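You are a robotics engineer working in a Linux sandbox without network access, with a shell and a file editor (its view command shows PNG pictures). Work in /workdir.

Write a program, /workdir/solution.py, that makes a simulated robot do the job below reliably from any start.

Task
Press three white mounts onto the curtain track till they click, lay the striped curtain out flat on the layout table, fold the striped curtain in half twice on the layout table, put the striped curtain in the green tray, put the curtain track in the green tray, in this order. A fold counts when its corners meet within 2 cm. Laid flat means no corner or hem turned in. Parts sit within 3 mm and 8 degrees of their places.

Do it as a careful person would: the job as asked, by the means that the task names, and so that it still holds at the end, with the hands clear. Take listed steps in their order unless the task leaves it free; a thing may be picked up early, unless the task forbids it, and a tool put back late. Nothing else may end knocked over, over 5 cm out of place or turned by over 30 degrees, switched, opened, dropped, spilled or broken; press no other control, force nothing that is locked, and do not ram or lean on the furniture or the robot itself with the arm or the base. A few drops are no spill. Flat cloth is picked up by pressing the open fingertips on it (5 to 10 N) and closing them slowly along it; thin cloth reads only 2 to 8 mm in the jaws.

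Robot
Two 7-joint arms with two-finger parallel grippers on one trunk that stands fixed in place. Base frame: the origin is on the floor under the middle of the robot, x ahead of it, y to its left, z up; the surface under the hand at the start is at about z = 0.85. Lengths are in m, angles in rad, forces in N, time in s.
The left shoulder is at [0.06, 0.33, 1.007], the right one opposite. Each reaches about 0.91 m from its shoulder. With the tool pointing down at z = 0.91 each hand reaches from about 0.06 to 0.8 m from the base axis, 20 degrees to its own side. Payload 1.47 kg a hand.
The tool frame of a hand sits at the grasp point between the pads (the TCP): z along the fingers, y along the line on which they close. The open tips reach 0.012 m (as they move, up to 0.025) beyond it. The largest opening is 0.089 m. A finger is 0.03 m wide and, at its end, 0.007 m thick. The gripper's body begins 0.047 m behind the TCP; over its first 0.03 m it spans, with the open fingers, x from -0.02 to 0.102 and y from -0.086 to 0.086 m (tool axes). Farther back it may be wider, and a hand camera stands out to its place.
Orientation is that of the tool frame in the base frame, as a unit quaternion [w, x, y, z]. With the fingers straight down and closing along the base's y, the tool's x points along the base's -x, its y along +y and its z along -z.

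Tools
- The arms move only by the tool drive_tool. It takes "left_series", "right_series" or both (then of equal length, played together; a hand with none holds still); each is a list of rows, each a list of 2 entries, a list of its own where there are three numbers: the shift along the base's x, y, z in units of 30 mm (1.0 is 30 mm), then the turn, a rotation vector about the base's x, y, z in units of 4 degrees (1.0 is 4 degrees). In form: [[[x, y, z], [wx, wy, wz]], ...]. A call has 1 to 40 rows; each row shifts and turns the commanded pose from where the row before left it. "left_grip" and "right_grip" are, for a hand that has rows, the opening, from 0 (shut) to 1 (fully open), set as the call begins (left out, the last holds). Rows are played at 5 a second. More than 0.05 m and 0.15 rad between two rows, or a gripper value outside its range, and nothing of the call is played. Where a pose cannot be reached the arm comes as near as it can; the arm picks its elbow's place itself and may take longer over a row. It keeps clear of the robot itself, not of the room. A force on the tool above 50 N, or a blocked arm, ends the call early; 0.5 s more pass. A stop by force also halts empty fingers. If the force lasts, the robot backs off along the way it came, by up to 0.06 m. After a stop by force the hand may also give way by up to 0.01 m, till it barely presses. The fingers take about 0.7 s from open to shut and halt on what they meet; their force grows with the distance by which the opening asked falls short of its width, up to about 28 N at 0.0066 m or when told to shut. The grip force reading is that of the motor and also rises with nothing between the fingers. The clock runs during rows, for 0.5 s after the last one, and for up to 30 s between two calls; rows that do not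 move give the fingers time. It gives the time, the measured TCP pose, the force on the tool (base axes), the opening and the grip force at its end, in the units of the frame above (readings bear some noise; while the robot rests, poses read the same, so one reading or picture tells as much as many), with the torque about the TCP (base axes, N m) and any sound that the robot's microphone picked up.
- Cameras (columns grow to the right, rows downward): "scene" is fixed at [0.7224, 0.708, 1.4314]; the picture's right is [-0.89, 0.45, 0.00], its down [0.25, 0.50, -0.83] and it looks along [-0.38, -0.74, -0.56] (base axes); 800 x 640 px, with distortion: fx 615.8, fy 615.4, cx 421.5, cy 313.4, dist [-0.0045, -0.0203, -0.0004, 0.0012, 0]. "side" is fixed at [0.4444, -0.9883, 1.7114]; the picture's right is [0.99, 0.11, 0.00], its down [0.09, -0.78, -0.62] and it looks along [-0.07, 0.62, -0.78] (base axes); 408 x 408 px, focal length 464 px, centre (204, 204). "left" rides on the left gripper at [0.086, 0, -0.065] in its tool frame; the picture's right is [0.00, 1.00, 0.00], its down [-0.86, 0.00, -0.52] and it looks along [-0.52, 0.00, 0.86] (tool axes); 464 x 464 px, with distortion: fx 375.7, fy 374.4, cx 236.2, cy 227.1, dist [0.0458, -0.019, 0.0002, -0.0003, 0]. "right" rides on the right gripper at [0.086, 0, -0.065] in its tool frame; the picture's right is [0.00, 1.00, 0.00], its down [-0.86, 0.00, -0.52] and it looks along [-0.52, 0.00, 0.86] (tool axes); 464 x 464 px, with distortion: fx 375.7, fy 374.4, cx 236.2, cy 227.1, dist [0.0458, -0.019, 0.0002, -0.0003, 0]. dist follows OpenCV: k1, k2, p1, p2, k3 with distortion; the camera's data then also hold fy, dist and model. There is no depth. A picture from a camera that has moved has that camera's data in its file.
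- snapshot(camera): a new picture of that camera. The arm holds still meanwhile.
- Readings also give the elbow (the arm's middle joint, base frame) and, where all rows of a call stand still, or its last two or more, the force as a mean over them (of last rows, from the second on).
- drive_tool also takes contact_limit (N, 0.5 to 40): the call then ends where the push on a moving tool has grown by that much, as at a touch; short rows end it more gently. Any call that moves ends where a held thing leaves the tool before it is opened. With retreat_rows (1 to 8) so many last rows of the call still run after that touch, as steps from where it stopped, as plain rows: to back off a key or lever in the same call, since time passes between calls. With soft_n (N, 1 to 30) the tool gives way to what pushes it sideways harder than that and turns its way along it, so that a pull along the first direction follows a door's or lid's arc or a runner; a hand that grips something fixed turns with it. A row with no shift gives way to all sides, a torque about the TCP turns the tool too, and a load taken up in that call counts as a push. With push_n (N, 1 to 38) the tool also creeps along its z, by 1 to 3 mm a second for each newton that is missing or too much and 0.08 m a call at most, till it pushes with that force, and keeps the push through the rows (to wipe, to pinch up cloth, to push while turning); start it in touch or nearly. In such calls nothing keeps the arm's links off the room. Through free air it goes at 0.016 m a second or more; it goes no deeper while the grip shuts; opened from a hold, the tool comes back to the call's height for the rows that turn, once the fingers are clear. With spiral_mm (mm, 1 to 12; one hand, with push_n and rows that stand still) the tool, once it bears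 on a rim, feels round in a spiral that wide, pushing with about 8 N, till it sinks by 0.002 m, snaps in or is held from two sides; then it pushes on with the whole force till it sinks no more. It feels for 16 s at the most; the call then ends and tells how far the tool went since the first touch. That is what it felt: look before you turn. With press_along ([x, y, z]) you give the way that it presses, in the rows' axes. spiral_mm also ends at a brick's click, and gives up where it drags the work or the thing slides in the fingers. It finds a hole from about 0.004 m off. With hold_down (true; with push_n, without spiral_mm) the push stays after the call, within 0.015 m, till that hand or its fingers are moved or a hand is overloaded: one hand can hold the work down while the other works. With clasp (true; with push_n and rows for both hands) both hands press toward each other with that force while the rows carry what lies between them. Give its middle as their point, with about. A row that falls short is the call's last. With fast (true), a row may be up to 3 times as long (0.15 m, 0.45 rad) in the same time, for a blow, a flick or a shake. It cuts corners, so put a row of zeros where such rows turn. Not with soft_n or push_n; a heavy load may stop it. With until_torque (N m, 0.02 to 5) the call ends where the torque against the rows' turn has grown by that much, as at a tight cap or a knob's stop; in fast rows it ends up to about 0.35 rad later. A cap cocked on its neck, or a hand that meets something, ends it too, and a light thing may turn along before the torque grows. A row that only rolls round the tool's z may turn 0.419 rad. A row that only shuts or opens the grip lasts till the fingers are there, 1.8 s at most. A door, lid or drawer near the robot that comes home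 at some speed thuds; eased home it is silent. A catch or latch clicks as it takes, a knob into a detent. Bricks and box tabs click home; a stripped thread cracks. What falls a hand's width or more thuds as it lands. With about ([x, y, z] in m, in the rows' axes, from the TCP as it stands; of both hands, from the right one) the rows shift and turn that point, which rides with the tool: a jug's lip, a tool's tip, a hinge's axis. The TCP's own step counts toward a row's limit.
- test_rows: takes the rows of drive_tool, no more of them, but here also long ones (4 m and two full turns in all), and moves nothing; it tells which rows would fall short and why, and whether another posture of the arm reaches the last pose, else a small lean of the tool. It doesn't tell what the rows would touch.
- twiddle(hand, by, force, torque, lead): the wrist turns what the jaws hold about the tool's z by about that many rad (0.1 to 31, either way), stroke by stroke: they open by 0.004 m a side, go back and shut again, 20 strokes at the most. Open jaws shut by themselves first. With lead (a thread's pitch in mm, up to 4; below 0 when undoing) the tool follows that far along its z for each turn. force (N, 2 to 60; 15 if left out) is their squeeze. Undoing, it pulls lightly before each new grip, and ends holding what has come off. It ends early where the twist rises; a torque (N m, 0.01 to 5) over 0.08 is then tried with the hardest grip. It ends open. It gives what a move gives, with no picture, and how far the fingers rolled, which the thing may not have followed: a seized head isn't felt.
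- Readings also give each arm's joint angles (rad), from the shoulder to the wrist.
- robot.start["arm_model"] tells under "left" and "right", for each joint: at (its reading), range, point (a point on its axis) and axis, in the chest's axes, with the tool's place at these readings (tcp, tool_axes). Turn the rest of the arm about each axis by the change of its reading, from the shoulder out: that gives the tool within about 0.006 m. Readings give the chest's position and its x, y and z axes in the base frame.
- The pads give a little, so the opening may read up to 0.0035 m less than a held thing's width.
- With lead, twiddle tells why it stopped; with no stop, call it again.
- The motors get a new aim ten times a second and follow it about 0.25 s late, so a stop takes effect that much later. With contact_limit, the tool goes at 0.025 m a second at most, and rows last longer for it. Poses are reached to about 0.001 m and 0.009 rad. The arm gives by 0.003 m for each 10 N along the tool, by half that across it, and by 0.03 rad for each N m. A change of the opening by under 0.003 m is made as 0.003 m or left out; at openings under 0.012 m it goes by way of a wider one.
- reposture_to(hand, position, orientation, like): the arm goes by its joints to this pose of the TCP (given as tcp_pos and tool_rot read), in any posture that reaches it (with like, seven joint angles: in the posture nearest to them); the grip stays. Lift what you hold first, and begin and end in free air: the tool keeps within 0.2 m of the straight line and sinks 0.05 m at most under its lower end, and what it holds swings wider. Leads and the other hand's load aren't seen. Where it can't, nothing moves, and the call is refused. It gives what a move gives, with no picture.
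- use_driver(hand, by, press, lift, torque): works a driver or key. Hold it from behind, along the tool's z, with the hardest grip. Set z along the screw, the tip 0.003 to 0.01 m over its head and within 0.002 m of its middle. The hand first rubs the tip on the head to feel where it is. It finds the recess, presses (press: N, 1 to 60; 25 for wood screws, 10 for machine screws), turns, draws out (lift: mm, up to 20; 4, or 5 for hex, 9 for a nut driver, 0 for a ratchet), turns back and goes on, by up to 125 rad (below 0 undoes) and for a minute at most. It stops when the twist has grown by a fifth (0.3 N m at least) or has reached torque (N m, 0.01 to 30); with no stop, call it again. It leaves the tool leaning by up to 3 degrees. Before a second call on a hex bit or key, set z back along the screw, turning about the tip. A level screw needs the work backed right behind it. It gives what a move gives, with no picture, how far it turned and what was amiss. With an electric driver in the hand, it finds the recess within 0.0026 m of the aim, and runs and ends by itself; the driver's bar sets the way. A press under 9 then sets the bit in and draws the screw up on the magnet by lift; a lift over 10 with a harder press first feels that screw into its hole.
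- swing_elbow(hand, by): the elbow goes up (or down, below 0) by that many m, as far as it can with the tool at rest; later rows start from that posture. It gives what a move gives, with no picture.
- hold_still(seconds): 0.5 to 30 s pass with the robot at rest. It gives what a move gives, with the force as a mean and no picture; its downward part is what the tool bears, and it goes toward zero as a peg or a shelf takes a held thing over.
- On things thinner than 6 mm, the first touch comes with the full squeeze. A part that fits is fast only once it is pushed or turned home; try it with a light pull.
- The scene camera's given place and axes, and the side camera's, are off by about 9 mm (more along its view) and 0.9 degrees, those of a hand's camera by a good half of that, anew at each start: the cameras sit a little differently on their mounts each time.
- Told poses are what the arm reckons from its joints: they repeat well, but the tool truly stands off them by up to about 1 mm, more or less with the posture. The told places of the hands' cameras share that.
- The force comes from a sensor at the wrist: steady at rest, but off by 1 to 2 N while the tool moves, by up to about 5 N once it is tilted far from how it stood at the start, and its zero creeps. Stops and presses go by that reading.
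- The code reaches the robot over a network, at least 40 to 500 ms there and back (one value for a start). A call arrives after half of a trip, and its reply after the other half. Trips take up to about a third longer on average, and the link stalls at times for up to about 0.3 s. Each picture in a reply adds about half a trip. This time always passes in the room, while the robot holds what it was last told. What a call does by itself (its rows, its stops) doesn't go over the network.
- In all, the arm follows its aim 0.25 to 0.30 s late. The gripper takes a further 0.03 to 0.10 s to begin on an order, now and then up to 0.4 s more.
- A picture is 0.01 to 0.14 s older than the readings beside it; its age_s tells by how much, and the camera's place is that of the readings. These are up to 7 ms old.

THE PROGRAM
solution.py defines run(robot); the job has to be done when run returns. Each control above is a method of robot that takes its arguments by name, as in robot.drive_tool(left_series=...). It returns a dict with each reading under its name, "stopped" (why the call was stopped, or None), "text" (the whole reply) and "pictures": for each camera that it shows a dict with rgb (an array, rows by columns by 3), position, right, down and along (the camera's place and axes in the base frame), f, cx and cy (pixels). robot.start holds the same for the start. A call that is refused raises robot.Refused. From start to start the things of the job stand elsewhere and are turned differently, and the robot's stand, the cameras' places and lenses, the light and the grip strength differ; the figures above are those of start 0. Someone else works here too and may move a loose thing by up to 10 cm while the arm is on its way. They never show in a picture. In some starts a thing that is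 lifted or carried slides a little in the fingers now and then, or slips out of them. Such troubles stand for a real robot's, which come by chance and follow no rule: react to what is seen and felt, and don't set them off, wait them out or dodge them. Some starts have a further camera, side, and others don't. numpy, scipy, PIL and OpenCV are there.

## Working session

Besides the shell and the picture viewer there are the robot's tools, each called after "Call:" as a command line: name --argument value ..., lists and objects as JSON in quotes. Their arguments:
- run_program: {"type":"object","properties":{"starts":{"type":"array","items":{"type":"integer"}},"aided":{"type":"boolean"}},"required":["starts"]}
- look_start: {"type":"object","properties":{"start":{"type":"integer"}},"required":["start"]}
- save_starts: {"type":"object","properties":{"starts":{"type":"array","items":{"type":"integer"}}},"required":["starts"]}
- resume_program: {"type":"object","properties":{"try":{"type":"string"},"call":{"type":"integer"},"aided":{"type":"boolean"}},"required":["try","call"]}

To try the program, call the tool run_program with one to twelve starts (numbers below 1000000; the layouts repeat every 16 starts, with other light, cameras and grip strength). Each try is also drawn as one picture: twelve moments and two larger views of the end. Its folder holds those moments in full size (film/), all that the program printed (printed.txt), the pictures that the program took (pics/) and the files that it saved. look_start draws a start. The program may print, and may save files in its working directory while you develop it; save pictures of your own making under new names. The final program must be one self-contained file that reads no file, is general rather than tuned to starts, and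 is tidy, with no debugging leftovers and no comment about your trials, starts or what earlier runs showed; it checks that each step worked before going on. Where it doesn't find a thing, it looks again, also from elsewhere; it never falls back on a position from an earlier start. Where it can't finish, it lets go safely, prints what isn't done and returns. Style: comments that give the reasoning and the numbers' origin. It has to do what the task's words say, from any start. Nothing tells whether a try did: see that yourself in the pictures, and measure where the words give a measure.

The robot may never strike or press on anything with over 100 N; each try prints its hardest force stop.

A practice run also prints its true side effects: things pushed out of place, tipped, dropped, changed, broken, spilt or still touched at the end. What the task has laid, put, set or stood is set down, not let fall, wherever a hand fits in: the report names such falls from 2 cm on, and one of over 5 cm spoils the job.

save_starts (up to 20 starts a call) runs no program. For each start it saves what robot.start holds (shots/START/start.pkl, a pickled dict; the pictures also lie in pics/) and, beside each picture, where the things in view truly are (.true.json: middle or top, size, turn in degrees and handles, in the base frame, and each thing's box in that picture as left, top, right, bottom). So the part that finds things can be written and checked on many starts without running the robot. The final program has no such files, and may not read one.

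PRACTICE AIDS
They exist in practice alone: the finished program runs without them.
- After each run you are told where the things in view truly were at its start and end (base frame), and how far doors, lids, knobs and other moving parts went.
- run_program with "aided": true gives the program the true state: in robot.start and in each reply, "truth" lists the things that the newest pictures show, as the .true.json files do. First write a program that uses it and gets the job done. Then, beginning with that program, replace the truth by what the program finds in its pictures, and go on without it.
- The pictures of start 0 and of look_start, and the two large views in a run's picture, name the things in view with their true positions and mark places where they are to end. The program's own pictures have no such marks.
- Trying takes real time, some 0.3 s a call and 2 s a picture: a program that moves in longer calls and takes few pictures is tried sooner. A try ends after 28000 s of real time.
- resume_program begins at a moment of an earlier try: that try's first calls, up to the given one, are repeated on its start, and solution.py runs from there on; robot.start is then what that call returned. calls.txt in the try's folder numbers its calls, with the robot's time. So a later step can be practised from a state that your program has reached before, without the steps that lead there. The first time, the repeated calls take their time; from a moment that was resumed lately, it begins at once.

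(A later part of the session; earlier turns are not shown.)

View /workdir/view/m.png

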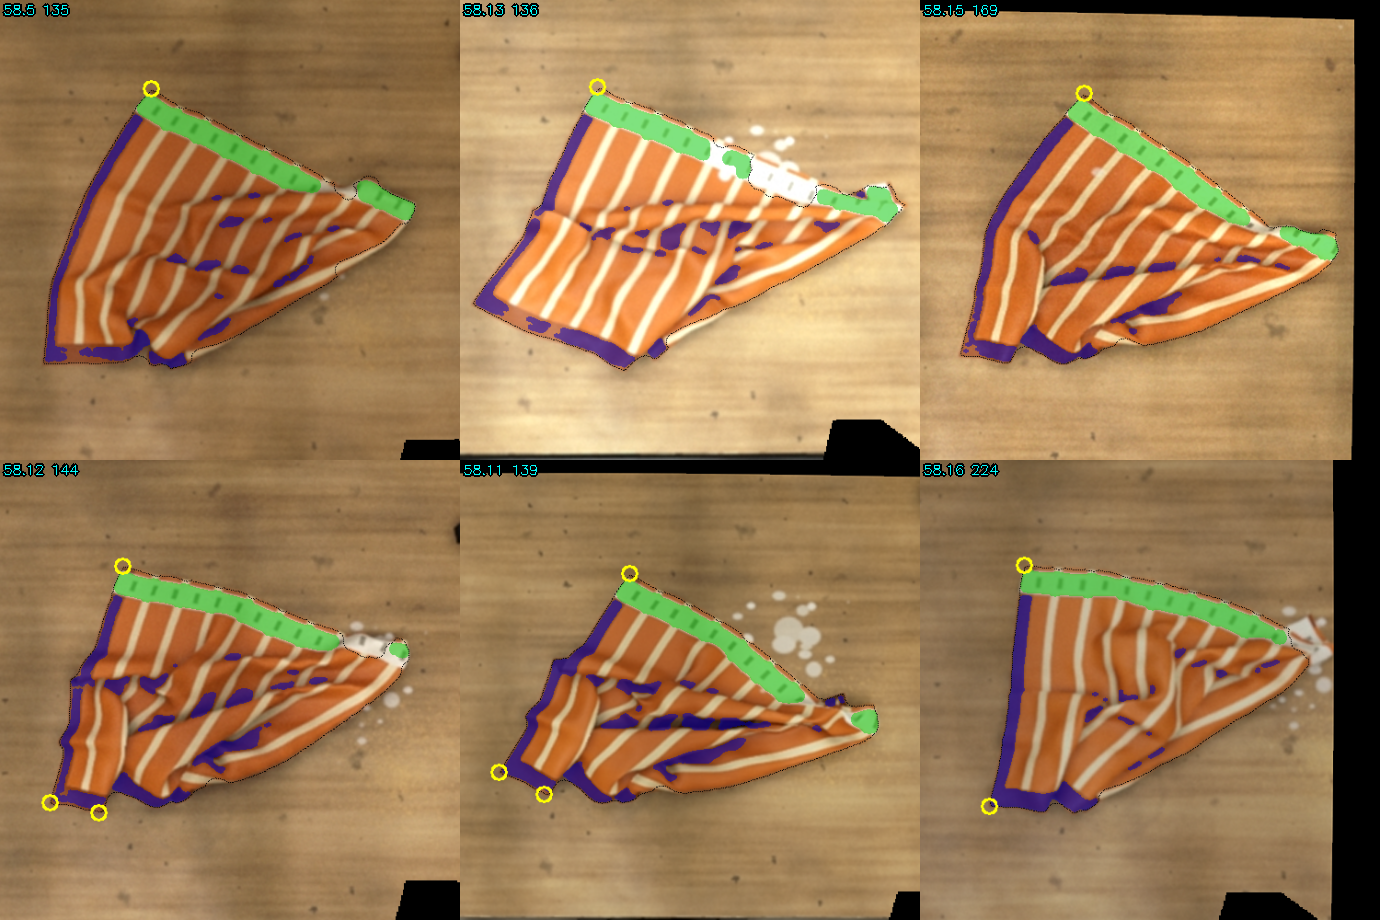

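```bash
cd /workdir; wc -l prog/*.py; ls dev | head -100; cat dev/build.sh; cat dev/wrap.py
```

```text
  150 prog/10_base.py
  190 prog/20_pictures.py
  253 prog/30_parts.py
  172 prog/40_cloth.py
  146 prog/50_arms.py
  364 prog/60_track.py
  408 prog/70_curtain.py
   14 prog/80_run.py
 1697 total
build.sh
cal_test.py
cl.py
counter
cv.py
cz.py
folds.py
hang.py
hang2.py
jaw.py
last.py
lastpics.py
ls.py
mk_state.py
off.py
pm.py
sc.py
stages.py
t1.py
t10.py
t11.py
t12.py
t13.py
t14.py
t15.py
t16.py
t17.py
t18.py
t19.py
t2.py
t20.py
t21.py
t3.py
t4.py
t5.py
t6.py
t7.py
t8.py
t9.py
tr.py
var1.py
var10.py
var11.py
var12.py
var2.py
var3.py
var4.py
var5.py
var6.py
var7.py
var8.py
var9.py
wrap.py
z.py
#!/bin/bash
# usage: build.sh [variant file]
cd /workdir
python3 - "$1" <<'PY'
import sys, glob
s = ''.join(open(f).read() for f in sorted(glob.glob('prog/*.py')))
w = open('dev/wrap.py').read().replace('#VARIANTS', open(sys.argv[1]).read() if sys.argv[1] else '')
open('solution.py', 'w').write(s + w)
compile(s + w, 'solution.py', 'exec')
PY
python3 -m pyflakes solution.py 2>/dev/null | head


# ======================= DEV WRAPPER (not part of the final program)
import os, time, traceback, builtins, functools
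_LOG = open('log.txt', 'w')
START = int(os.getcwd().split('start')[-1]) if 'start' in os.getcwd() else 0
def log(*a):
    _LOG.write(' '.join(str(x) for x in a) + '\n'); _LOG.flush()
np.set_printoptions(precision=4, suppress=True, legacy='1.25')
class _Proxy:
    def __init__(s, r): s.r = r; s.start = r.start; s.Refused = r.Refused; s.n = 0; s.clock = r.start.get('clock', 0); s.truth = r.start.get('truth')
    def __getattr__(s, name):
        def f(**kw):
            t = time.time(); r = getattr(s.r, name)(**kw); s.n += 1
            opts = {k: (round(v, 2) if isinstance(v, float) else v) for k, v in kw.items() if not k.endswith('series') and k not in ('position', 'orientation', 'like')}
            rows = [f'{k[0]}{len(v)}' for k, v in kw.items() if k.endswith('series')]
            extra = [l[:150] for l in r['text'].split('\n') if not l.startswith(('left', 'right', 'chest', 'clock', 'taken', 'stopped'))]
            line = f'[{s.n} {name[:5]} {" ".join(rows)} {opts} t={r.get("clock", s.clock):.0f} real {time.time() - t:.0f}] {(r["stopped"] or "")[:90]} {" ".join(extra)}'
            s.clock = r.get('clock', s.clock)
            if 'left_tcp_pos' in r:
                for h in HANDS:
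                    if r[h + '_tcp_pos'][2] < 0.96 or r[h + '_grip_force'] > 5 or r['stopped']:
                        line += f' | {h[0]} {r[h + "_tcp_pos"]} F{r[h + "_contact_force"]} w{r[h + "_grip_width"]} gf{r[h + "_grip_force"]}'
            log(line)
            if 'left_elbow' in r and name != 'snapshot': log('   J', *[f"{h[0]} {np.round(r[h + '_joint angles'], 1).tolist()} e{np.round(r[h + '_elbow'], 2).tolist()}" for h in HANDS])
            if r.get('truth'):
                s.truth = r['truth']
                for t in r['truth']:
                    if t['name'] == 'striped curtain': log('   T curtain', t['own_corners'], 'top', t['top_z'], 'open', t['lies_open'])
                log('   T', *[f"{t['name'][-5:]} {t['centre']} y{t.get('yaw')} t{t.get('tilt')};" for t in r['truth'] if t['name'] in ('track mount', 'curtain track')])
            return r
        return f
def _trace(cls, *names):
    for name in names:
        def deco(fn, name=name):
            @functools.wraps(fn)
            def g(*a, **k):
                log('>', name, *[x for x in a[1:] if isinstance(x, (str, int, float, Pose, Track, dict))]); r = fn(*a, **k)
                if isinstance(r, (bool, Track, np.ndarray, tuple)) or cls is None: log('<', name, r)
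                if isinstance(r, Scene): log('< scene', r.track, 'loose', [(m.head[:2].round(4).tolist(), *([] if m.upright() else [m.axis.round(2).tolist()])) for m in r.loose], 'bare', r.bare, 'edge', r.table.edge)
                if isinstance(r, Cloth):
                    q = r.quadrangle(); log('< cloth', 'flaw %.3f' % r.flaw(), 'rag %.3f' % q[1], 'box', q[0].round(3).tolist(), 'corners', [(c.xy.round(3).tolist(), c.tape) for c in r.corners()])
                return r
            return g
        if cls is None: globals()[name] = deco(globals()[name])
        elif hasattr(cls, name): setattr(cls, name, deco(getattr(cls, name)))
def resumed(robot, name):
    import pickle
    errors, d = pickle.load(open(f'/workdir/runs/{name}/state.pkl', 'rb'))
    table = Table.__new__(Table); table.__dict__.update(d); table.plan = Plan.__new__(Plan); table.plan.__dict__.update(d['plan'])
    arms = Arms(robot); arms.errors = errors; arms.clicks = 3
    if 'left_tcp_pos' not in arms.readings: arms.call('hold_still', seconds=0.5)
    return arms, table
def counter():
    n = int(open('/workdir/dev/counter').read()); open('/workdir/dev/counter', 'w').write(str(n + 1)); return n
def see(arms, text=''):
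    arms.call('snapshot', camera='scene')
    for t in arms.readings.get('truth') or []:
        if t['name'] == 'striped curtain': 
            c = np.array(t['own_corners']); print(text, (c * 1000).round().astype(int).tolist(), t['top_z'], t['lies_open'], 'gaps', [int(1000 * norm(c[i] - c[j])) for i in range(4) for j in range(i) if norm(c[i] - c[j]) < 0.1]); return c
#VARIANTS
_trace(TrackWork, 'survey', 'move_track', 'take', 'fit_one', 'stand_mount', 'seat', 'press', 'press_all', 'into_tray', 'right_mount')
_trace(CurtainWork, 'look', 'pinch', 'drag', 'lay', 'first_fold', 'second_fold', 'tow', 'shake_out', 'pull_aside', 'lay_flat')
_trace(None, 'find_stud', 'find_held_mount', 'find_tray', 'find_corner')
_run = run
def run(robot):
    global PROXY
    PROXY = _Proxy(robot)
    try: _run(PROXY)
    except Exception: log(traceback.format_exc()); print(traceback.format_exc()[-300:])
    log('END cpu', time.process_time())
```

```bash
cd /workdir; cat prog/10_base.py prog/20_pictures.py
```

```text
"""Fit three mounts to a curtain track, lay out and fold a curtain, and put both in the tray.

All looking is done with the two hand cameras, which are first calibrated on the grain of the
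table. Every step is a loop of look, act, look again, so whatever slips or is moved is simply
found anew. Sizes of things were measured in the pictures; those of the robot are from its data.
"""
import math
from dataclasses import dataclass, replace
from itertools import product

import cv2
import numpy as np
from scipy.optimize import least_squares
from scipy.spatial.transform import Rotation

PI = math.pi
HANDS = ('left', 'right')
SIDE = {'left': 1, 'right': -1}
OTHER = {'left': 'right', 'right': 'left'}
SHOULDER = {'left': np.array([0.06, 0.33, 1.007]), 'right': np.array([0.06, -0.33, 1.007])}
OPEN = 0.089                        # widest opening of the jaws
TIP = 0.025                         # fingertips beyond the TCP with the jaws nearly shut
FINGER = 0.03                       # width of a finger
TABLE = 0.85

MOUNT_HEIGHT, MOUNT_HEAD, MOUNT_NECK = 0.022, 0.026, 0.017
ON_SIDE = 1.27                      # tilt of a mount that rests on the rims of head and foot
TRACK_LENGTH, TRACK_WIDTH, TRACK_TOP = 0.312, 0.018, TABLE + 0.012
STUD_PITCH, STUD_HEIGHT, STUD_WIDTH = 0.115, 0.008, 0.0055
CLOTH_LONG, CLOTH_SHORT = 0.40, 0.32    # the white tape runs along a long edge
TRAY_SIZE, TRAY_RIM, TRAY_FLOOR = (0.37, 0.28), TABLE + 0.035, TABLE + 0.004


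class GiveUp(Exception):
    """A step could not be done, even after trying again."""


# ---------------------------------------------------------------------------------- geometry

def wrap(angle):
    return (angle + PI) % (2 * PI) - PI


def unit(angle):
    return np.array([math.cos(angle), math.sin(angle)])


def heading(v):
    return math.atan2(v[1], v[0])


def norm(v):
    return np.linalg.norm(v, axis=-1)


def normal(v):
    """The level vector turned a quarter turn to the left."""
    return np.array([-v[1], v[0]])


def grid(xs, ys):
    return [np.array([x, y]) for x in xs for y in ys]


def at_height(xy, z):
    xy = np.asarray(xy, float)[..., :2]
    return np.concatenate([xy, np.full(xy.shape[:-1] + (1,), z)], -1)


@dataclass
class Pose:
    """A tool pose. At yaw 0 the fingers point down and the camera is on the robot's side; the
    tool is then tilted so that the fingers point along `lean`, whose length is the angle."""
    p: np.ndarray
    yaw: float
    lean: np.ndarray = (0.0, 0.0)

    def __post_init__(self):
        self.p, self.lean = np.array(self.p, float), np.array(self.lean, float)

    def axes(self):
        tilt = Rotation.from_rotvec([self.lean[1], -self.lean[0], 0])
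        return (tilt * Rotation.from_rotvec([0, 0, self.yaw])).as_matrix() @ np.diag([-1., 1., -1.])

    def toward(self, other, t):
        return Pose(self.p + t * (other.p - self.p), self.yaw + t * (other.yaw - self.yaw),
                    self.lean + t * (other.lean - self.lean))

    def at(self, p):
        return replace(self, p=p)

    def z(self, z):
        return self.at(at_height(self.p, z))

    def up(self, dz):
        return self.z(self.p[2] + dz)

    def drawn_back(self, distance):
        """Moved back along the fingers."""
        return self.at(self.p - distance * self.axes()[:, 2])


def azimuth(hand, p):
    return heading(np.asarray(p)[:2] - SHOULDER[hand][:2])


def legal(hand, pose):
    """The same pose with its yaw in the one turn that the last joint allows. That turn begins
    at the arm's azimuth; crossing its end would swing the elbow down onto the table."""
    start = azimuth(hand, pose.p)
    return replace(pose, yaw=start + SIDE[hand] * ((SIDE[hand] * (pose.yaw - start)) % (2 * PI)))


def yaw_room(hand, pose):
    """How far the last joint is from its limit, in rad."""
    return abs(wrap(pose.yaw - azimuth(hand, pose.p)))


def reach_room(hand, pose):
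    """Reach to spare, in m. By the arm model the wrist centre lies 0.247 behind the TCP and
    0.076 toward the shoulder, and gets at most 0.649 from the shoulder."""
    along = pose.axes()[:, 2]
    wrist = pose.p - 0.247 * along - SHOULDER[hand]
    outward = wrist - along * (wrist @ along)
    return 0.649 - norm(wrist - 0.076 * outward / norm(outward))


def pitched(point, yaw, pitch, depth):
    """The pose, tilted about the closing line, that has `point` that deep beyond the TCP."""
    return Pose(point, yaw, pitch * unit(yaw)).drawn_back(depth)


def tilted(pose, lean):
    """The pose given that lean about its fingertips."""
    return replace(pose.drawn_back(-TIP), lean=lean).drawn_back(TIP)


def within_reach(hand, pose):
    """The pose with its fingers pointing just so far outward that the arm gets there."""
    for slant in np.arange(0, 0.6, 0.05):
        reaching = tilted(pose, slant * unit(azimuth(hand, pose.p)))
        if reach_room(hand, reaching) > 0.012:
            break
    return reaching


def feasible(hand, *poses):
    return all(reach_room(hand, p) > 0.008 and yaw_room(hand, p) > 0.45 for p in poses)


# ---------------------------------------------------------------------------------- pictures

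class Picture:
    """A hand camera's picture, with its geometry and its colours relative to the table's wood.

    Colour is kept as log(R/G) and log(G/B): these hardly change in shadow, and taking off the
    wood's own values removes the camera's colour cast.
    """

    def __init__(self, data, tool, opening, error=np.zeros(6)):
        self.told = np.array(data['position'], float), np.array(
            [data['right'], data['down'], data['along']], float).T
        self.lens = np.array([[data['f'], 0, data['cx']],
                              [0, data.get('fy', data['f']), data['cy']], [0, 0, 1]], float)
        self.dist = np.array(data.get('dist', [0] * 5), float)
        self.tool, self.opening = tool, opening
        self.correct(error)
        rgb = cv2.GaussianBlur(np.asarray(data['rgb'], np.float32), (0, 0), 0.7) + 4
        self.light = np.log(rgb.mean(2))
        red, yellow = np.log(rgb[..., 0] / rgb[..., 1]), np.log(rgb[..., 1] / rgb[..., 2])
        # Wood reads about (0.22, 0.35) and fills most of any view; home in on its own value.
        wood = np.array([0.22, 0.35])
        for spread in (0.2, 0.12, 0.08):
            near = (abs(red - wood[0]) < spread) & (abs(yellow - wood[1]) < 1.4 * spread)
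            if near.any():
                wood = np.median(red[near]), np.median(yellow[near])
        self.red, self.yellow = red - np.float32(wood[0]), yellow - np.float32(wood[1])
        self.light -= np.median(self.light[near] if near.any() else self.light)

    def correct(self, error):
        """Apply the camera's mounting error: a shift and a turn in its own axes."""
        position, axes = self.told
        self.position = position + axes @ error[:3]
        self.axes = axes @ Rotation.from_rotvec(error[3:]).as_matrix()

    def pixel(self, points):
        q = (np.asarray(points, float) - self.position) @ self.axes
        depth = np.maximum(q[..., 2], 1e-3)
        x, y = q[..., 0] / depth, q[..., 1] / depth
        k1, k2, p1, p2, k3 = self.dist
        r2 = np.minimum(x * x + y * y, 1.5)     # the lens model only holds inside the picture
        gain = 1 + r2 * (k1 + r2 * (k2 + r2 * k3))
        u = x * gain + 2 * p1 * x * y + p2 * (r2 + 2 * x * x)
        v = y * gain + p1 * (r2 + 2 * y * y) + 2 * p2 * x * y
        return np.stack([u, v], -1) * np.diag(self.lens)[:2] + self.lens[:2, 2]

    def point(self, pixels, z):
        """Where the rays of these pixels (n by 2) meet the level z."""
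        flat = cv2.undistortPoints(np.asarray(pixels, float)[:, None], self.lens, self.dist)[:, 0]
        rays = at_height(flat, 1.0) @ self.axes.T
        return (self.position + rays * (z - self.position[2]) / rays[:, 2:])[:, :2]

    def clear(self):
        """1 where the view is not hidden by the hand's own fingers and their links."""
        mask = np.ones(self.light.shape, np.uint8)
        half, tip = self.opening / 2, TIP + 0.001 - 1.64 * self.opening ** 2
        for side in (-1, 1):
            hull = [[x, side * y, z] for x in (-0.016, 0.016) for y, z in (
                (half - 0.001, tip), (half + 0.009, tip), (half - 0.001, -0.05),
                (half + 0.018, tip - 0.03), (half + 0.045, -0.05))]
            outline = self.pixel(self.tool.p + np.array(hull) @ self.tool.axes().T)
            cv2.fillConvexPoly(mask, cv2.convexHull(outline.round().astype(np.int32)), 0)
        return mask


class Plan:
    """Pictures redrawn from straight above on the level z, in a grid that is turned by `turn`
    about `origin`. Each cell comes from the picture that sees it most steeply."""

    def __init__(self, pictures, z, cell, origin, half_size, turn=0.0):
        self.cell, self.origin = cell, np.asarray(origin, float)[:2]
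        self.frame = np.array([unit(turn), normal(unit(turn))])
        self.middle = np.round(np.broadcast_to(half_size, 2) / cell).astype(int)
        shape = tuple(2 * self.middle + 1)
        self.xy = self.place(np.stack(np.indices(shape), -1))
        self.light, self.red, self.yellow = np.zeros((3,) + shape, np.float32)
        best = np.full(shape, np.inf)
        for picture in pictures:
            uv = picture.pixel(at_height(self.xy, z)).astype(np.float32)
            warp = lambda image: cv2.remap(image, uv[..., 0], uv[..., 1], cv2.INTER_LINEAR)
            off = norm(self.xy - picture.position[:2])
            use = (warp(picture.clear().astype(np.float32)) > 0.99) & (off < best)
            best[use] = off[use]
            for name in ('light', 'red', 'yellow'):
                getattr(self, name)[use] = warp(getattr(picture, name))[use]
        self.seen = np.isfinite(best)
        # White, grey and black read about (-0.17, -0.27): `pale` is 1 there and 0 on wood.
        self.pale = -(self.red + self.yellow) / 0.44
        self.wood = self.seen & (abs(self.red) < 0.11) & (abs(self.pale) < 0.55) \
            & (self.light > -1.1)
        self.grey = np.clip((self.pale - 0.3) / 0.4, 0, 1) * self.seen \
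            * (self.pale < 2) * (self.red > -0.42) * (self.red < 0.05)

    def place(self, index):
        return self.origin + (np.asarray(index) - self.middle) * self.cell @ self.frame

    def index(self, xy):
        return (np.asarray(xy)[..., :2] - self.origin) @ self.frame.T / self.cell + self.middle

    def sample(self, image, xy):
        index = self.index(xy).astype(np.float32)
        rows = index.reshape(-1, index.shape[-2] if index.ndim > 1 else 1, 2)
        values = cv2.remap(image.astype(np.float32), rows[..., 1], rows[..., 0], cv2.INTER_LINEAR)
        return values.reshape(index.shape[:-1])

    def morph(self, mask, operation, diameter):
        size = int(round(diameter / self.cell)) | 1
        disc = cv2.getStructuringElement(cv2.MORPH_ELLIPSE, (size, size))
        return cv2.morphologyEx(mask.astype(np.uint8), operation, disc) > 0

    def opened(self, mask, diameter):
        return self.morph(mask, cv2.MORPH_OPEN, diameter)

    def closed(self, mask, diameter):
        return self.morph(mask, cv2.MORPH_CLOSE, diameter)

    def distance(self, mask):
        """Distance from each cell to the mask, in m."""
        return cv2.distanceTransform((~mask).astype(np.uint8), cv2.DIST_L2, 5) * self.cell

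    def blurred(self, image, sigma):
        return cv2.GaussianBlur(image.astype(np.float32), (0, 0), sigma / self.cell)


def peak(scores):
    """The index of the highest score, to a fraction of a cell, and that score."""
    top = np.unravel_index(scores.argmax(), scores.shape)
    index = np.array(top, float)
    for axis, i in enumerate(top):
        if 0 < i < scores.shape[axis] - 1:
            low, mid, high = (scores[top[:axis] + (i + k,) + top[axis + 1:]] for k in (-1, 0, 1))
            index[axis] += 0.5 * (low - high) / min(low - 2 * mid + high, -1e-9)
    return index, scores[top]


def largest(mask):
    count, labels, stats, _ = cv2.connectedComponentsWithStats(mask.astype(np.uint8))
    return labels == 1 + np.argmax(stats[1:, cv2.CC_STAT_AREA]) if count > 1 else mask


def match_grain(pictures, search):
    """Spots of the table's grain seen in two pictures: (i, j, pixels in i, pixels in j)."""
    half, plans = 16, []       # patches of 33 mm hold a knot or two
    for picture in pictures:
        plan = Plan([picture], TABLE, 0.001, (0.52, 0.05), (0.33, 0.5))
        grain = plan.blurred(plan.light, 0.001) - plan.blurred(plan.light, 0.004)
        flat = plan.distance(plan.opened(~plan.wood, 0.005)) > 0.022
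        plans.append((grain, flat))
    reach, matches = half + search, []
    inner = np.zeros_like(flat)
    inner[reach:-reach, reach:-reach] = True
    for i, (grain, flat) in enumerate(plans):
        for j, (other, other_flat) in enumerate(plans[:i]):
            spots = cv2.goodFeaturesToTrack(grain, 40, 0.01, 15, blockSize=7,
                                            mask=(flat & other_flat & inner).astype(np.uint8))
            pairs = []
            for col, row in [] if spots is None else spots[:, 0].astype(int):
                cut = lambda image, n: image[row - n:row + n + 1, col - n:col + n + 1]
                shift, score = peak(cv2.matchTemplate(cut(other, reach), cut(grain, half),
                                                      cv2.TM_CCOEFF_NORMED))
                if score > 0.7 and abs(shift - search).max() < search:
                    pairs.append([[row, col], [row, col] + shift - search])
            if len(pairs) > 2:
                spots = at_height(plan.place(pairs), TABLE)
                matches.append((i, j, pictures[i].pixel(spots[:, 0]),
                                pictures[j].pixel(spots[:, 1])))
    return matches


def camera_errors(shots):
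    """Mounting errors of the hand cameras that make all (hand, picture) agree about the table."""
    pictures = [picture for _, picture in shots]
    spread = np.tile([0.005] * 3 + [0.009] * 3, 2)      # as the robot's data give it

    def misfit(errors):
        for hand, picture in shots:
            picture.correct(errors.reshape(2, 6)[HANDS.index(hand)])
        gaps = [(pictures[i].point(a, TABLE) - pictures[j].point(b, TABLE)).ravel() / 0.0005
                for i, j, a, b in matches]
        return np.concatenate(gaps + [errors / spread])

    errors = np.zeros(12)
    for search in (28, 5):                              # mm: first wide, then fine
        matches = match_grain(pictures, search)
        for loss in ('soft_l1', 'cauchy'):
            errors = least_squares(misfit, errors, loss=loss, x_scale=spread).x
        misfit(errors)
    return dict(zip(HANDS, errors.reshape(2, 6)))
```

```bash
cd /workdir; cat prog/40_cloth.py
```

```text
# ---------------------------------------------------------------------------------- seeing the curtain

FOLDED_SIZE = ([0.407, 0.326], [0.33, 0.205], [0.207, 0.168])     # outlines after 0, 1 and 2 folds


def orange(plan):
    """Body and hem of the striped curtain; the red swatch is much less yellow."""
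    return plan.opened((plan.red > 0.17) & (plan.yellow > -0.05), 0.003)


def line_through(points):
    middle = points.mean(0)
    direction = np.linalg.svd(points - middle, full_matrices=False)[2][0]
    return middle, direction * np.sign(direction @ (points[-1] - points[0]) + 1e-12)


def crossing(a, b):
    """Where two lines (point, direction) meet."""
    return a[0] + a[1] * ((b[0] - a[0]) @ normal(b[1])) / (a[1] @ normal(b[1]) + 1e-12)


@dataclass
class Corner:
    """A real corner of the curtain, with the directions in which its two edges leave it."""
    xy: np.ndarray
    edges: list
    tape: int = None        # which of the two edges carries the tape


class Cloth:
    """The striped curtain from above: orange with cream stripes, a white tape along one edge
    and a dark hem along the other three. An edge that shows neither is a fold."""

    def __init__(self, pictures, near, table):
        self.plan = plan = Plan(pictures, TABLE + 0.002, 0.001, near, (0.42, 0.5))
        # Closing by 20 mm bridges the cream stripes, by 45 mm the tape as well.
        core = largest(plan.closed(orange(plan), 0.02))
        self.found = core.sum() * plan.cell ** 2 > 0.004
        if not self.found:
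            return
        close_by = plan.distance(core) < 0.035
        coloured = orange(plan) & close_by
        white = (plan.pale > 0.5) & (plan.grey > 0) & (plan.light > -0.6) & close_by \
            & (plan.closed(coloured, 0.045) | ~table.marked(plan.xy))
        self.tape = plan.opened(plan.closed(white, 0.003), 0.014)   # too wide for a stripe
        # The hem's hue, (G - B) / (R - B), is 0.09 under the body's and its light 0.35 under.
        red, blue = np.exp(plan.red + 0.17), np.exp(-plan.yellow - 0.27)
        hue = (1 - blue) / np.maximum(red - blue, 1e-3)
        hue, light = (image - np.percentile(image[coloured], 55) for image in (hue, plan.light))
        self.hem = plan.opened(coloured & (hue < -0.01) & (hue / 0.09 + light / 0.35 < -1), 0.005)
        # A 3 mm strip of the body shows outside the tape, whose corners the opening has rounded.
        fringe = (plan.distance(self.tape) < 0.006) & (white | (plan.red > 0.08))
        body = largest(plan.closed(core | coloured | self.tape | fringe, 0.016))
        border = max(cv2.findContours(body.astype(np.uint8), cv2.RETR_EXTERNAL,
                                      cv2.CHAIN_APPROX_NONE)[0], key=len)
        self.body = cv2.fillPoly(np.zeros(body.shape, np.uint8), [border], 1) > 0
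        self.tape &= self.body
        self.hem &= self.body
        self.centre = plan.xy[self.body].mean(0)
        self.whole = plan.distance(~plan.seen)[self.body].min() > 0.003
        # The outline in steps of 1 mm, running anticlockwise.
        points = plan.place(border[:, 0, ::-1])
        if cv2.contourArea(points.astype(np.float32), oriented=True) < 0:
            points = points[::-1]
        run = np.cumsum(norm(points - np.roll(points, 1, 0)))
        self.outline = np.stack([np.interp(np.arange(0, run[-1], 0.001), run, c) for c in points.T], -1)

    def stretch(self, start, first, last):
        """Outline points from `first` to `last` mm on from the point numbered `start`."""
        return self.outline[(start + np.linspace(first, last, abs(last - first) + 1).astype(int))
                            % len(self.outline)]

    def share(self, mask, points):
        return self.plan.sample(mask, points).mean()

    def corners(self):
        """The curtain's real corners on the outline: about square, with hem or tape on both edges."""
        ahead, behind = (np.roll(self.outline, n, 0) - self.outline for n in (-30, 30))
        angle = np.arctan2(ahead[:, 0] * behind[:, 1] - ahead[:, 1] * behind[:, 0],
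                           (ahead * behind).sum(1)) % (2 * PI)
        sharpest = np.min([np.roll(angle, n) for n in range(-20, 21)], 0)
        found = []
        for i in np.flatnonzero((angle == sharpest) & (angle < 2.1) & (angle > 1.0)):
            lines = [line_through(self.stretch(i, 5 * way, 36 * way)) for way in (1, -1)]
            xy, edges = crossing(*lines), [line[1] for line in lines]
            if norm(xy - self.outline[i]) > 0.012 or abs(edges[0] @ edges[1]) > 0.45:
                continue
            # Look at the middle of the hem (14 mm wide or more) and of the tape (3 to 25 mm in).
            inside = lambda way, first, last, depth: self.stretch(i, first * way, last * way) \
                + depth * way * normal(edges[way < 0])
            hem = [self.share(self.hem, inside(way, 28, 48, 0.007)) > 0.6 for way in (1, -1)]
            tape = [self.share(self.tape, inside(way, 10, 48, 0.013)) > 0.7 for way in (1, -1)]
            if all(hem) and self.share(self.hem, xy + 0.01 * sum(edges)) > 0.5:
                found.append(Corner(xy, edges))
            found += [Corner(xy, edges, k) for k in (0, 1) if tape[k] and hem[1 - k]]
        return found

    def tape_ends(self):
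        """Points on the visible tape 15 mm from its two ends, the right one first."""
        points = self.plan.xy[self.tape]
        if len(points) < 200:
            return None
        middle, direction = line_through(points)
        along = (points - middle) @ direction * np.sign(direction[1] + 1e-9)
        ends = [points[abs(along - limit) < 0.03] for limit in (along.min(), along.max())]
        return [end[norm(end - np.median(end, axis=0)).argmin()] for end in ends]

    def quadrangle(self):
        """The corners, anticlockwise, of four straight sides fitted to the outline, and the
        outline's largest distance from those sides."""
        box = cv2.boxPoints(cv2.minAreaRect(self.outline.astype(np.float32))).astype(float)
        box = box[np.argsort([heading(c - box.mean(0)) for c in box])]
        for _ in range(2):
            sides = [(a, (b - a) / norm(b - a)) for a, b in zip(box, np.roll(box, -1, 0))]
            off = np.array([abs((self.outline - a) @ normal(d)) for a, d in sides])
            own = [self.outline[off.argmin(0) == k] for k in range(4)]
            if min(map(len, own)) < 20:
                return box, np.inf
            lines = [line_through(points) for points in own]
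            box = np.array([crossing(lines[k - 1], lines[k]) for k in range(4)])
        return box, off.min(0).max()

    def flaw(self, folds=0):
        """How far, in m, the outline is from that of the curtain lying flat, folded that often.
        A corner that is turned in by 2 cm leaves the outline 1 cm inside the straight sides."""
        box, ragged = self.quadrangle()
        sides = norm(np.roll(box, -1, 0) - box)
        size = np.roll(FOLDED_SIZE[folds] * 2, int(sides[1] + sides[3] > sides[0] + sides[2]))
        skew = abs(norm(box[0] - box[2]) - norm(box[1] - box[3])) / 2
        return max(abs(sides - size).max(), skew, 1.5 * ragged) if self.whole else np.inf

    def spread(self):
        """The share of the curtain's area that its outline covers."""
        return self.body.sum() * self.plan.cell ** 2 / (CLOTH_LONG * CLOTH_SHORT)


def find_corner(picture, guess, table):
    """Where a corner lies that is partly hidden; the guess itself if its edges do not show."""
    plan = Plan([picture], TABLE + 0.003, 0.001, guess.xy, 0.11)
    cloth = orange(plan) | (plan.seen & (plan.pale > 0.5) & ~table.marked(plan.xy))
    offsets = (np.stack(np.indices((141, 141)), -1) - 70) * plan.cell @ np.array(guess.edges).T
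    depth, along = offsets.min(-1), offsets.max(-1)
    # The tip itself may curl, so go by both edges from 15 to 50 mm away from it.
    kernel = np.sign(depth) * (abs(depth) < 0.007) * (along > 0.015) * (along < 0.05)
    scores = cv2.filter2D(cloth.astype(np.float32) - plan.wood, -1, kernel / abs(kernel).sum())
    index, score = peak(scores * (norm(plan.xy - guess.xy) < 0.055))
    return plan.place(index) if score > 0.4 else guess.xy


class Table:
    """What lies on the table that is no part of the job, from a view of all of it."""

    def __init__(self, pictures):
        self.plan = plan = Plan(pictures, TABLE, 0.002, (0.5, 0), (0.42, 0.8))
        curtain = plan.distance(largest(plan.closed(orange(plan), 0.02)))
        other = plan.seen & ~plan.wood & (curtain > 0.035)
        # The paint spots are flat and at most 5 cm across, so they are in nobody's way.
        things = plan.opened(other & (plan.grey < 0.1), 0.012) | plan.opened(other, 0.06)
        self.marks = plan.distance(plan.seen & (plan.pale > 0.4) & (curtain > 0.035)) < 0.004
        self.clearance = plan.distance(things)
        self.to_curtain = curtain
        wood = plan.xy[plan.opened(plan.wood, 0.02) & (abs(plan.xy[..., 1]) < 0.3)]
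        self.edge = np.percentile(wood[:, 0], 0.5)      # x of the table's near edge

    def marked(self, xy):
        return self.plan.sample(self.marks, xy) > 0.5

    def room(self, xy):
        """The least distance of these points from other things and from the table's edge."""
        return min(self.plan.sample(self.clearance, xy).min(), np.min(xy[..., 0]) - self.edge)
```

```bash
cd /workdir; cat prog/50_arms.py
```

```text
# ---------------------------------------------------------------------------------- moving

PARK = {hand: Pose([0.33, 0.45 * SIDE[hand], 1.1], PI) for hand in HANDS}
CLEAR = 0.965       # TCP height at which the fingertips pass over the heaped curtain (7 cm high)


def overhead(xy, z):
    """The pose whose camera, set at 0.54 rad to the fingers, looks straight down on xy."""
    return Pose([xy[0] - 0.04, xy[1], z], PI, (0.54, 0))


class Arms:
    """The robot, moved by poses instead of rows, with calibrated pictures."""

    def __init__(self, robot):
        self.robot, self.readings = robot, robot.start
        self.errors = {hand: np.zeros(6) for hand in HANDS}
        self.clicks = 0         # mounts heard to snap on, less those heard to pop off

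    def call(self, control, **arguments):
        """Work a control; returns why it was stopped, or None."""
        reply = getattr(self.robot, control)(**arguments)
        for line in reply['text'].splitlines():
            if 'heard:' in line:
                self.clicks += line.count('snap') - line.count('pop')
        self.readings = {**self.readings, **reply}
        return reply['stopped']

    def pose(self, hand):
        p = self.readings[f'{hand}_tcp_pos']
        axes = Rotation.from_quat(np.roll(self.readings[f'{hand}_tool_rot'], -1)).as_matrix()
        slant = max(norm(axes[:2, 2]), 1e-9)
        lean = axes[:2, 2] / slant * math.atan2(slant, -axes[2, 2])
        yaw = -heading((Pose(p, 0, lean).axes().T @ axes)[:, 0])
        # The last joint tells in which turn the yaw lies.
        rough = azimuth(hand, p) + SIDE[hand] * (self.readings[f'{hand}_joint angles'][6] + PI)
        return Pose(p, rough + wrap(yaw - rough), lean)

    def width(self, hand):
        return self.readings[f'{hand}_grip_width']

    def force(self, hand):
        return np.array(self.readings[f'{hand}_contact_force'])

    def holds(self, hand, least, most):
        return least < self.width(hand) < most and self.readings[f'{hand}_grip_force'] > 12

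    def look(self, hand):
        self.call('snapshot', camera=hand)
        return Picture(self.readings['pictures'][hand], self.pose(hand), self.width(hand),
                       self.errors[hand])

    def move(self, paths, opening=None, step=0.04, turn=0.13, rest=0, **options):
        """Lead one or both hands through their poses, in rows of at most `step` and `turn`,
        and add `rest` rows that stand still. Returns why it was stopped, or None."""
        legs = {hand: [self.pose(hand)] + (path if isinstance(path, list) else [path])
                for hand, path in paths.items()}
        rows = {hand: [] for hand in paths}
        for stage in zip(*(zip(poses, poses[1:]) for poses in legs.values())):
            count = math.ceil(max(max(norm(b.p - a.p) / step, 1e-6,
                                      math.hypot(b.yaw - a.yaw, norm(b.lean - a.lean)) / turn)
                                  for a, b in stage))
            for hand, (a, b) in zip(legs, stage):
                poses = [a.toward(b, i / count) for i in range(count + 1)]
                for old, new in zip(poses, poses[1:]):
                    spin = Rotation.from_matrix(new.axes() @ old.axes().T).as_rotvec(degrees=True)
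                    rows[hand].append([((new.p - old.p) / 0.03).tolist(), (spin / 4).tolist()])
        for hand in rows:
            rows[hand] += [[[0, 0, 0], [0, 0, 0]]] * rest
            if opening is not None:
                options[f'{hand}_grip'] = opening / OPEN
        for first in range(0, len(rows[hand]), 40):
            series = {f'{hand}_series': rows[hand][first:first + 40] for hand in rows}
            stopped = self.call('drive_tool', **series, **options)
            if stopped:
                return stopped
        return None

    def stay(self, hands, opening=None, rest=1, **options):
        """Work the jaws or press without moving."""
        return self.move({hand: [] for hand in hands}, opening, rest=rest, **options)

    def arrived(self, goals, within):
        return all(norm(self.pose(hand).p - goal.p) < within
                   and abs(wrap(self.pose(hand).yaw - goal.yaw)) < 0.1 for hand, goal in goals.items())

    def settle(self, goals, within):
        """Move to the goals and take out what the arms fall short by."""
        for _ in range(3):
            if self.arrived(goals, within):
                break
            self.move(goals, rest=1)
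        return self.arrived(goals, within)

    def rise(self, z=CLEAR):
        low = {hand: self.pose(hand).z(z) for hand in HANDS if self.pose(hand).p[2] < z - 0.005}
        if low:
            self.move(low)

    def travel(self, goals, opening=OPEN):
        """Take empty hands up, across and down to their goals; a hand without one makes room."""
        ends = {hand: legal(hand, goals.get(hand, PARK[hand])) for hand in HANDS}
        self.rise()
        self.move({hand: end.z(max(end.p[2], CLEAR)) for hand, end in ends.items()}, opening,
                  step=0.07, turn=0.28, rest=1, fast=True)
        for hand in HANDS:
            self.unwind(hand, ends[hand])
        return self.settle({hand: ends[hand] for hand in goals}, 0.004)

    def unwind(self, hand, pose):
        """Bring the elbow back above the line from shoulder to wrist. Left to itself it drifts
        round the shoulder, till it hangs low over the table or the first joint is at its limit."""
        if abs(self.readings[f'{hand}_joint angles'][2]) < 1.1:
            return
        # On the way the tool may sink by 0.05 m.
        here, pose = self.pose(hand), pose.z(max(pose.p[2], CLEAR + 0.04))
        if here.p[2] < CLEAR + 0.035:
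            self.move({hand: here.z(pose.p[2])})
        turn = azimuth(hand, pose.p)
        try:
            self.call('reposture_to', hand=hand, position=pose.p.tolist(),
                      orientation=np.roll(Rotation.from_matrix(pose.axes()).as_quat(), 1).tolist(),
                      like=[-SIDE[hand] * turn, 0, 0, 1.8, 0, 1.2, SIDE[hand] * (pose.yaw - turn) - PI])
        except self.robot.Refused:
            self.call('swing_elbow', hand=hand, by=0.15)

    def calibrate(self):
        """Look at the bare middle of the table from several sides and heights."""
        shots = [(hand, self.look(hand)) for hand in HANDS]
        for view in (lambda side: Pose([0.5, 0.16 * side, 0.99], 0.0),
                     lambda side: Pose([0.52, 0.16 * side, 0.99], PI),
                     lambda side: overhead((0.52, 0.2 * side), 1.25)):
            self.travel({hand: view(SIDE[hand]) for hand in HANDS})
            shots += [(hand, self.look(hand)) for hand in HANDS]
        self.errors = camera_errors(shots)

    def survey(self, attempt=0):
        """Three pictures that cover the table; each attempt takes them from other places."""
        x, y = [(0.5, 0.0), (0.58, 0.06), (0.44, -0.06)][attempt % 3]
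        left, middle, right = (overhead((x, y + aside), 1.26) for aside in (0.32, 0, -0.32))
        self.travel({'left': left, 'right': middle})
        pictures = [self.look(hand) for hand in HANDS]
        self.travel({'left': left, 'right': right})
        return pictures + [self.look('right')]
```

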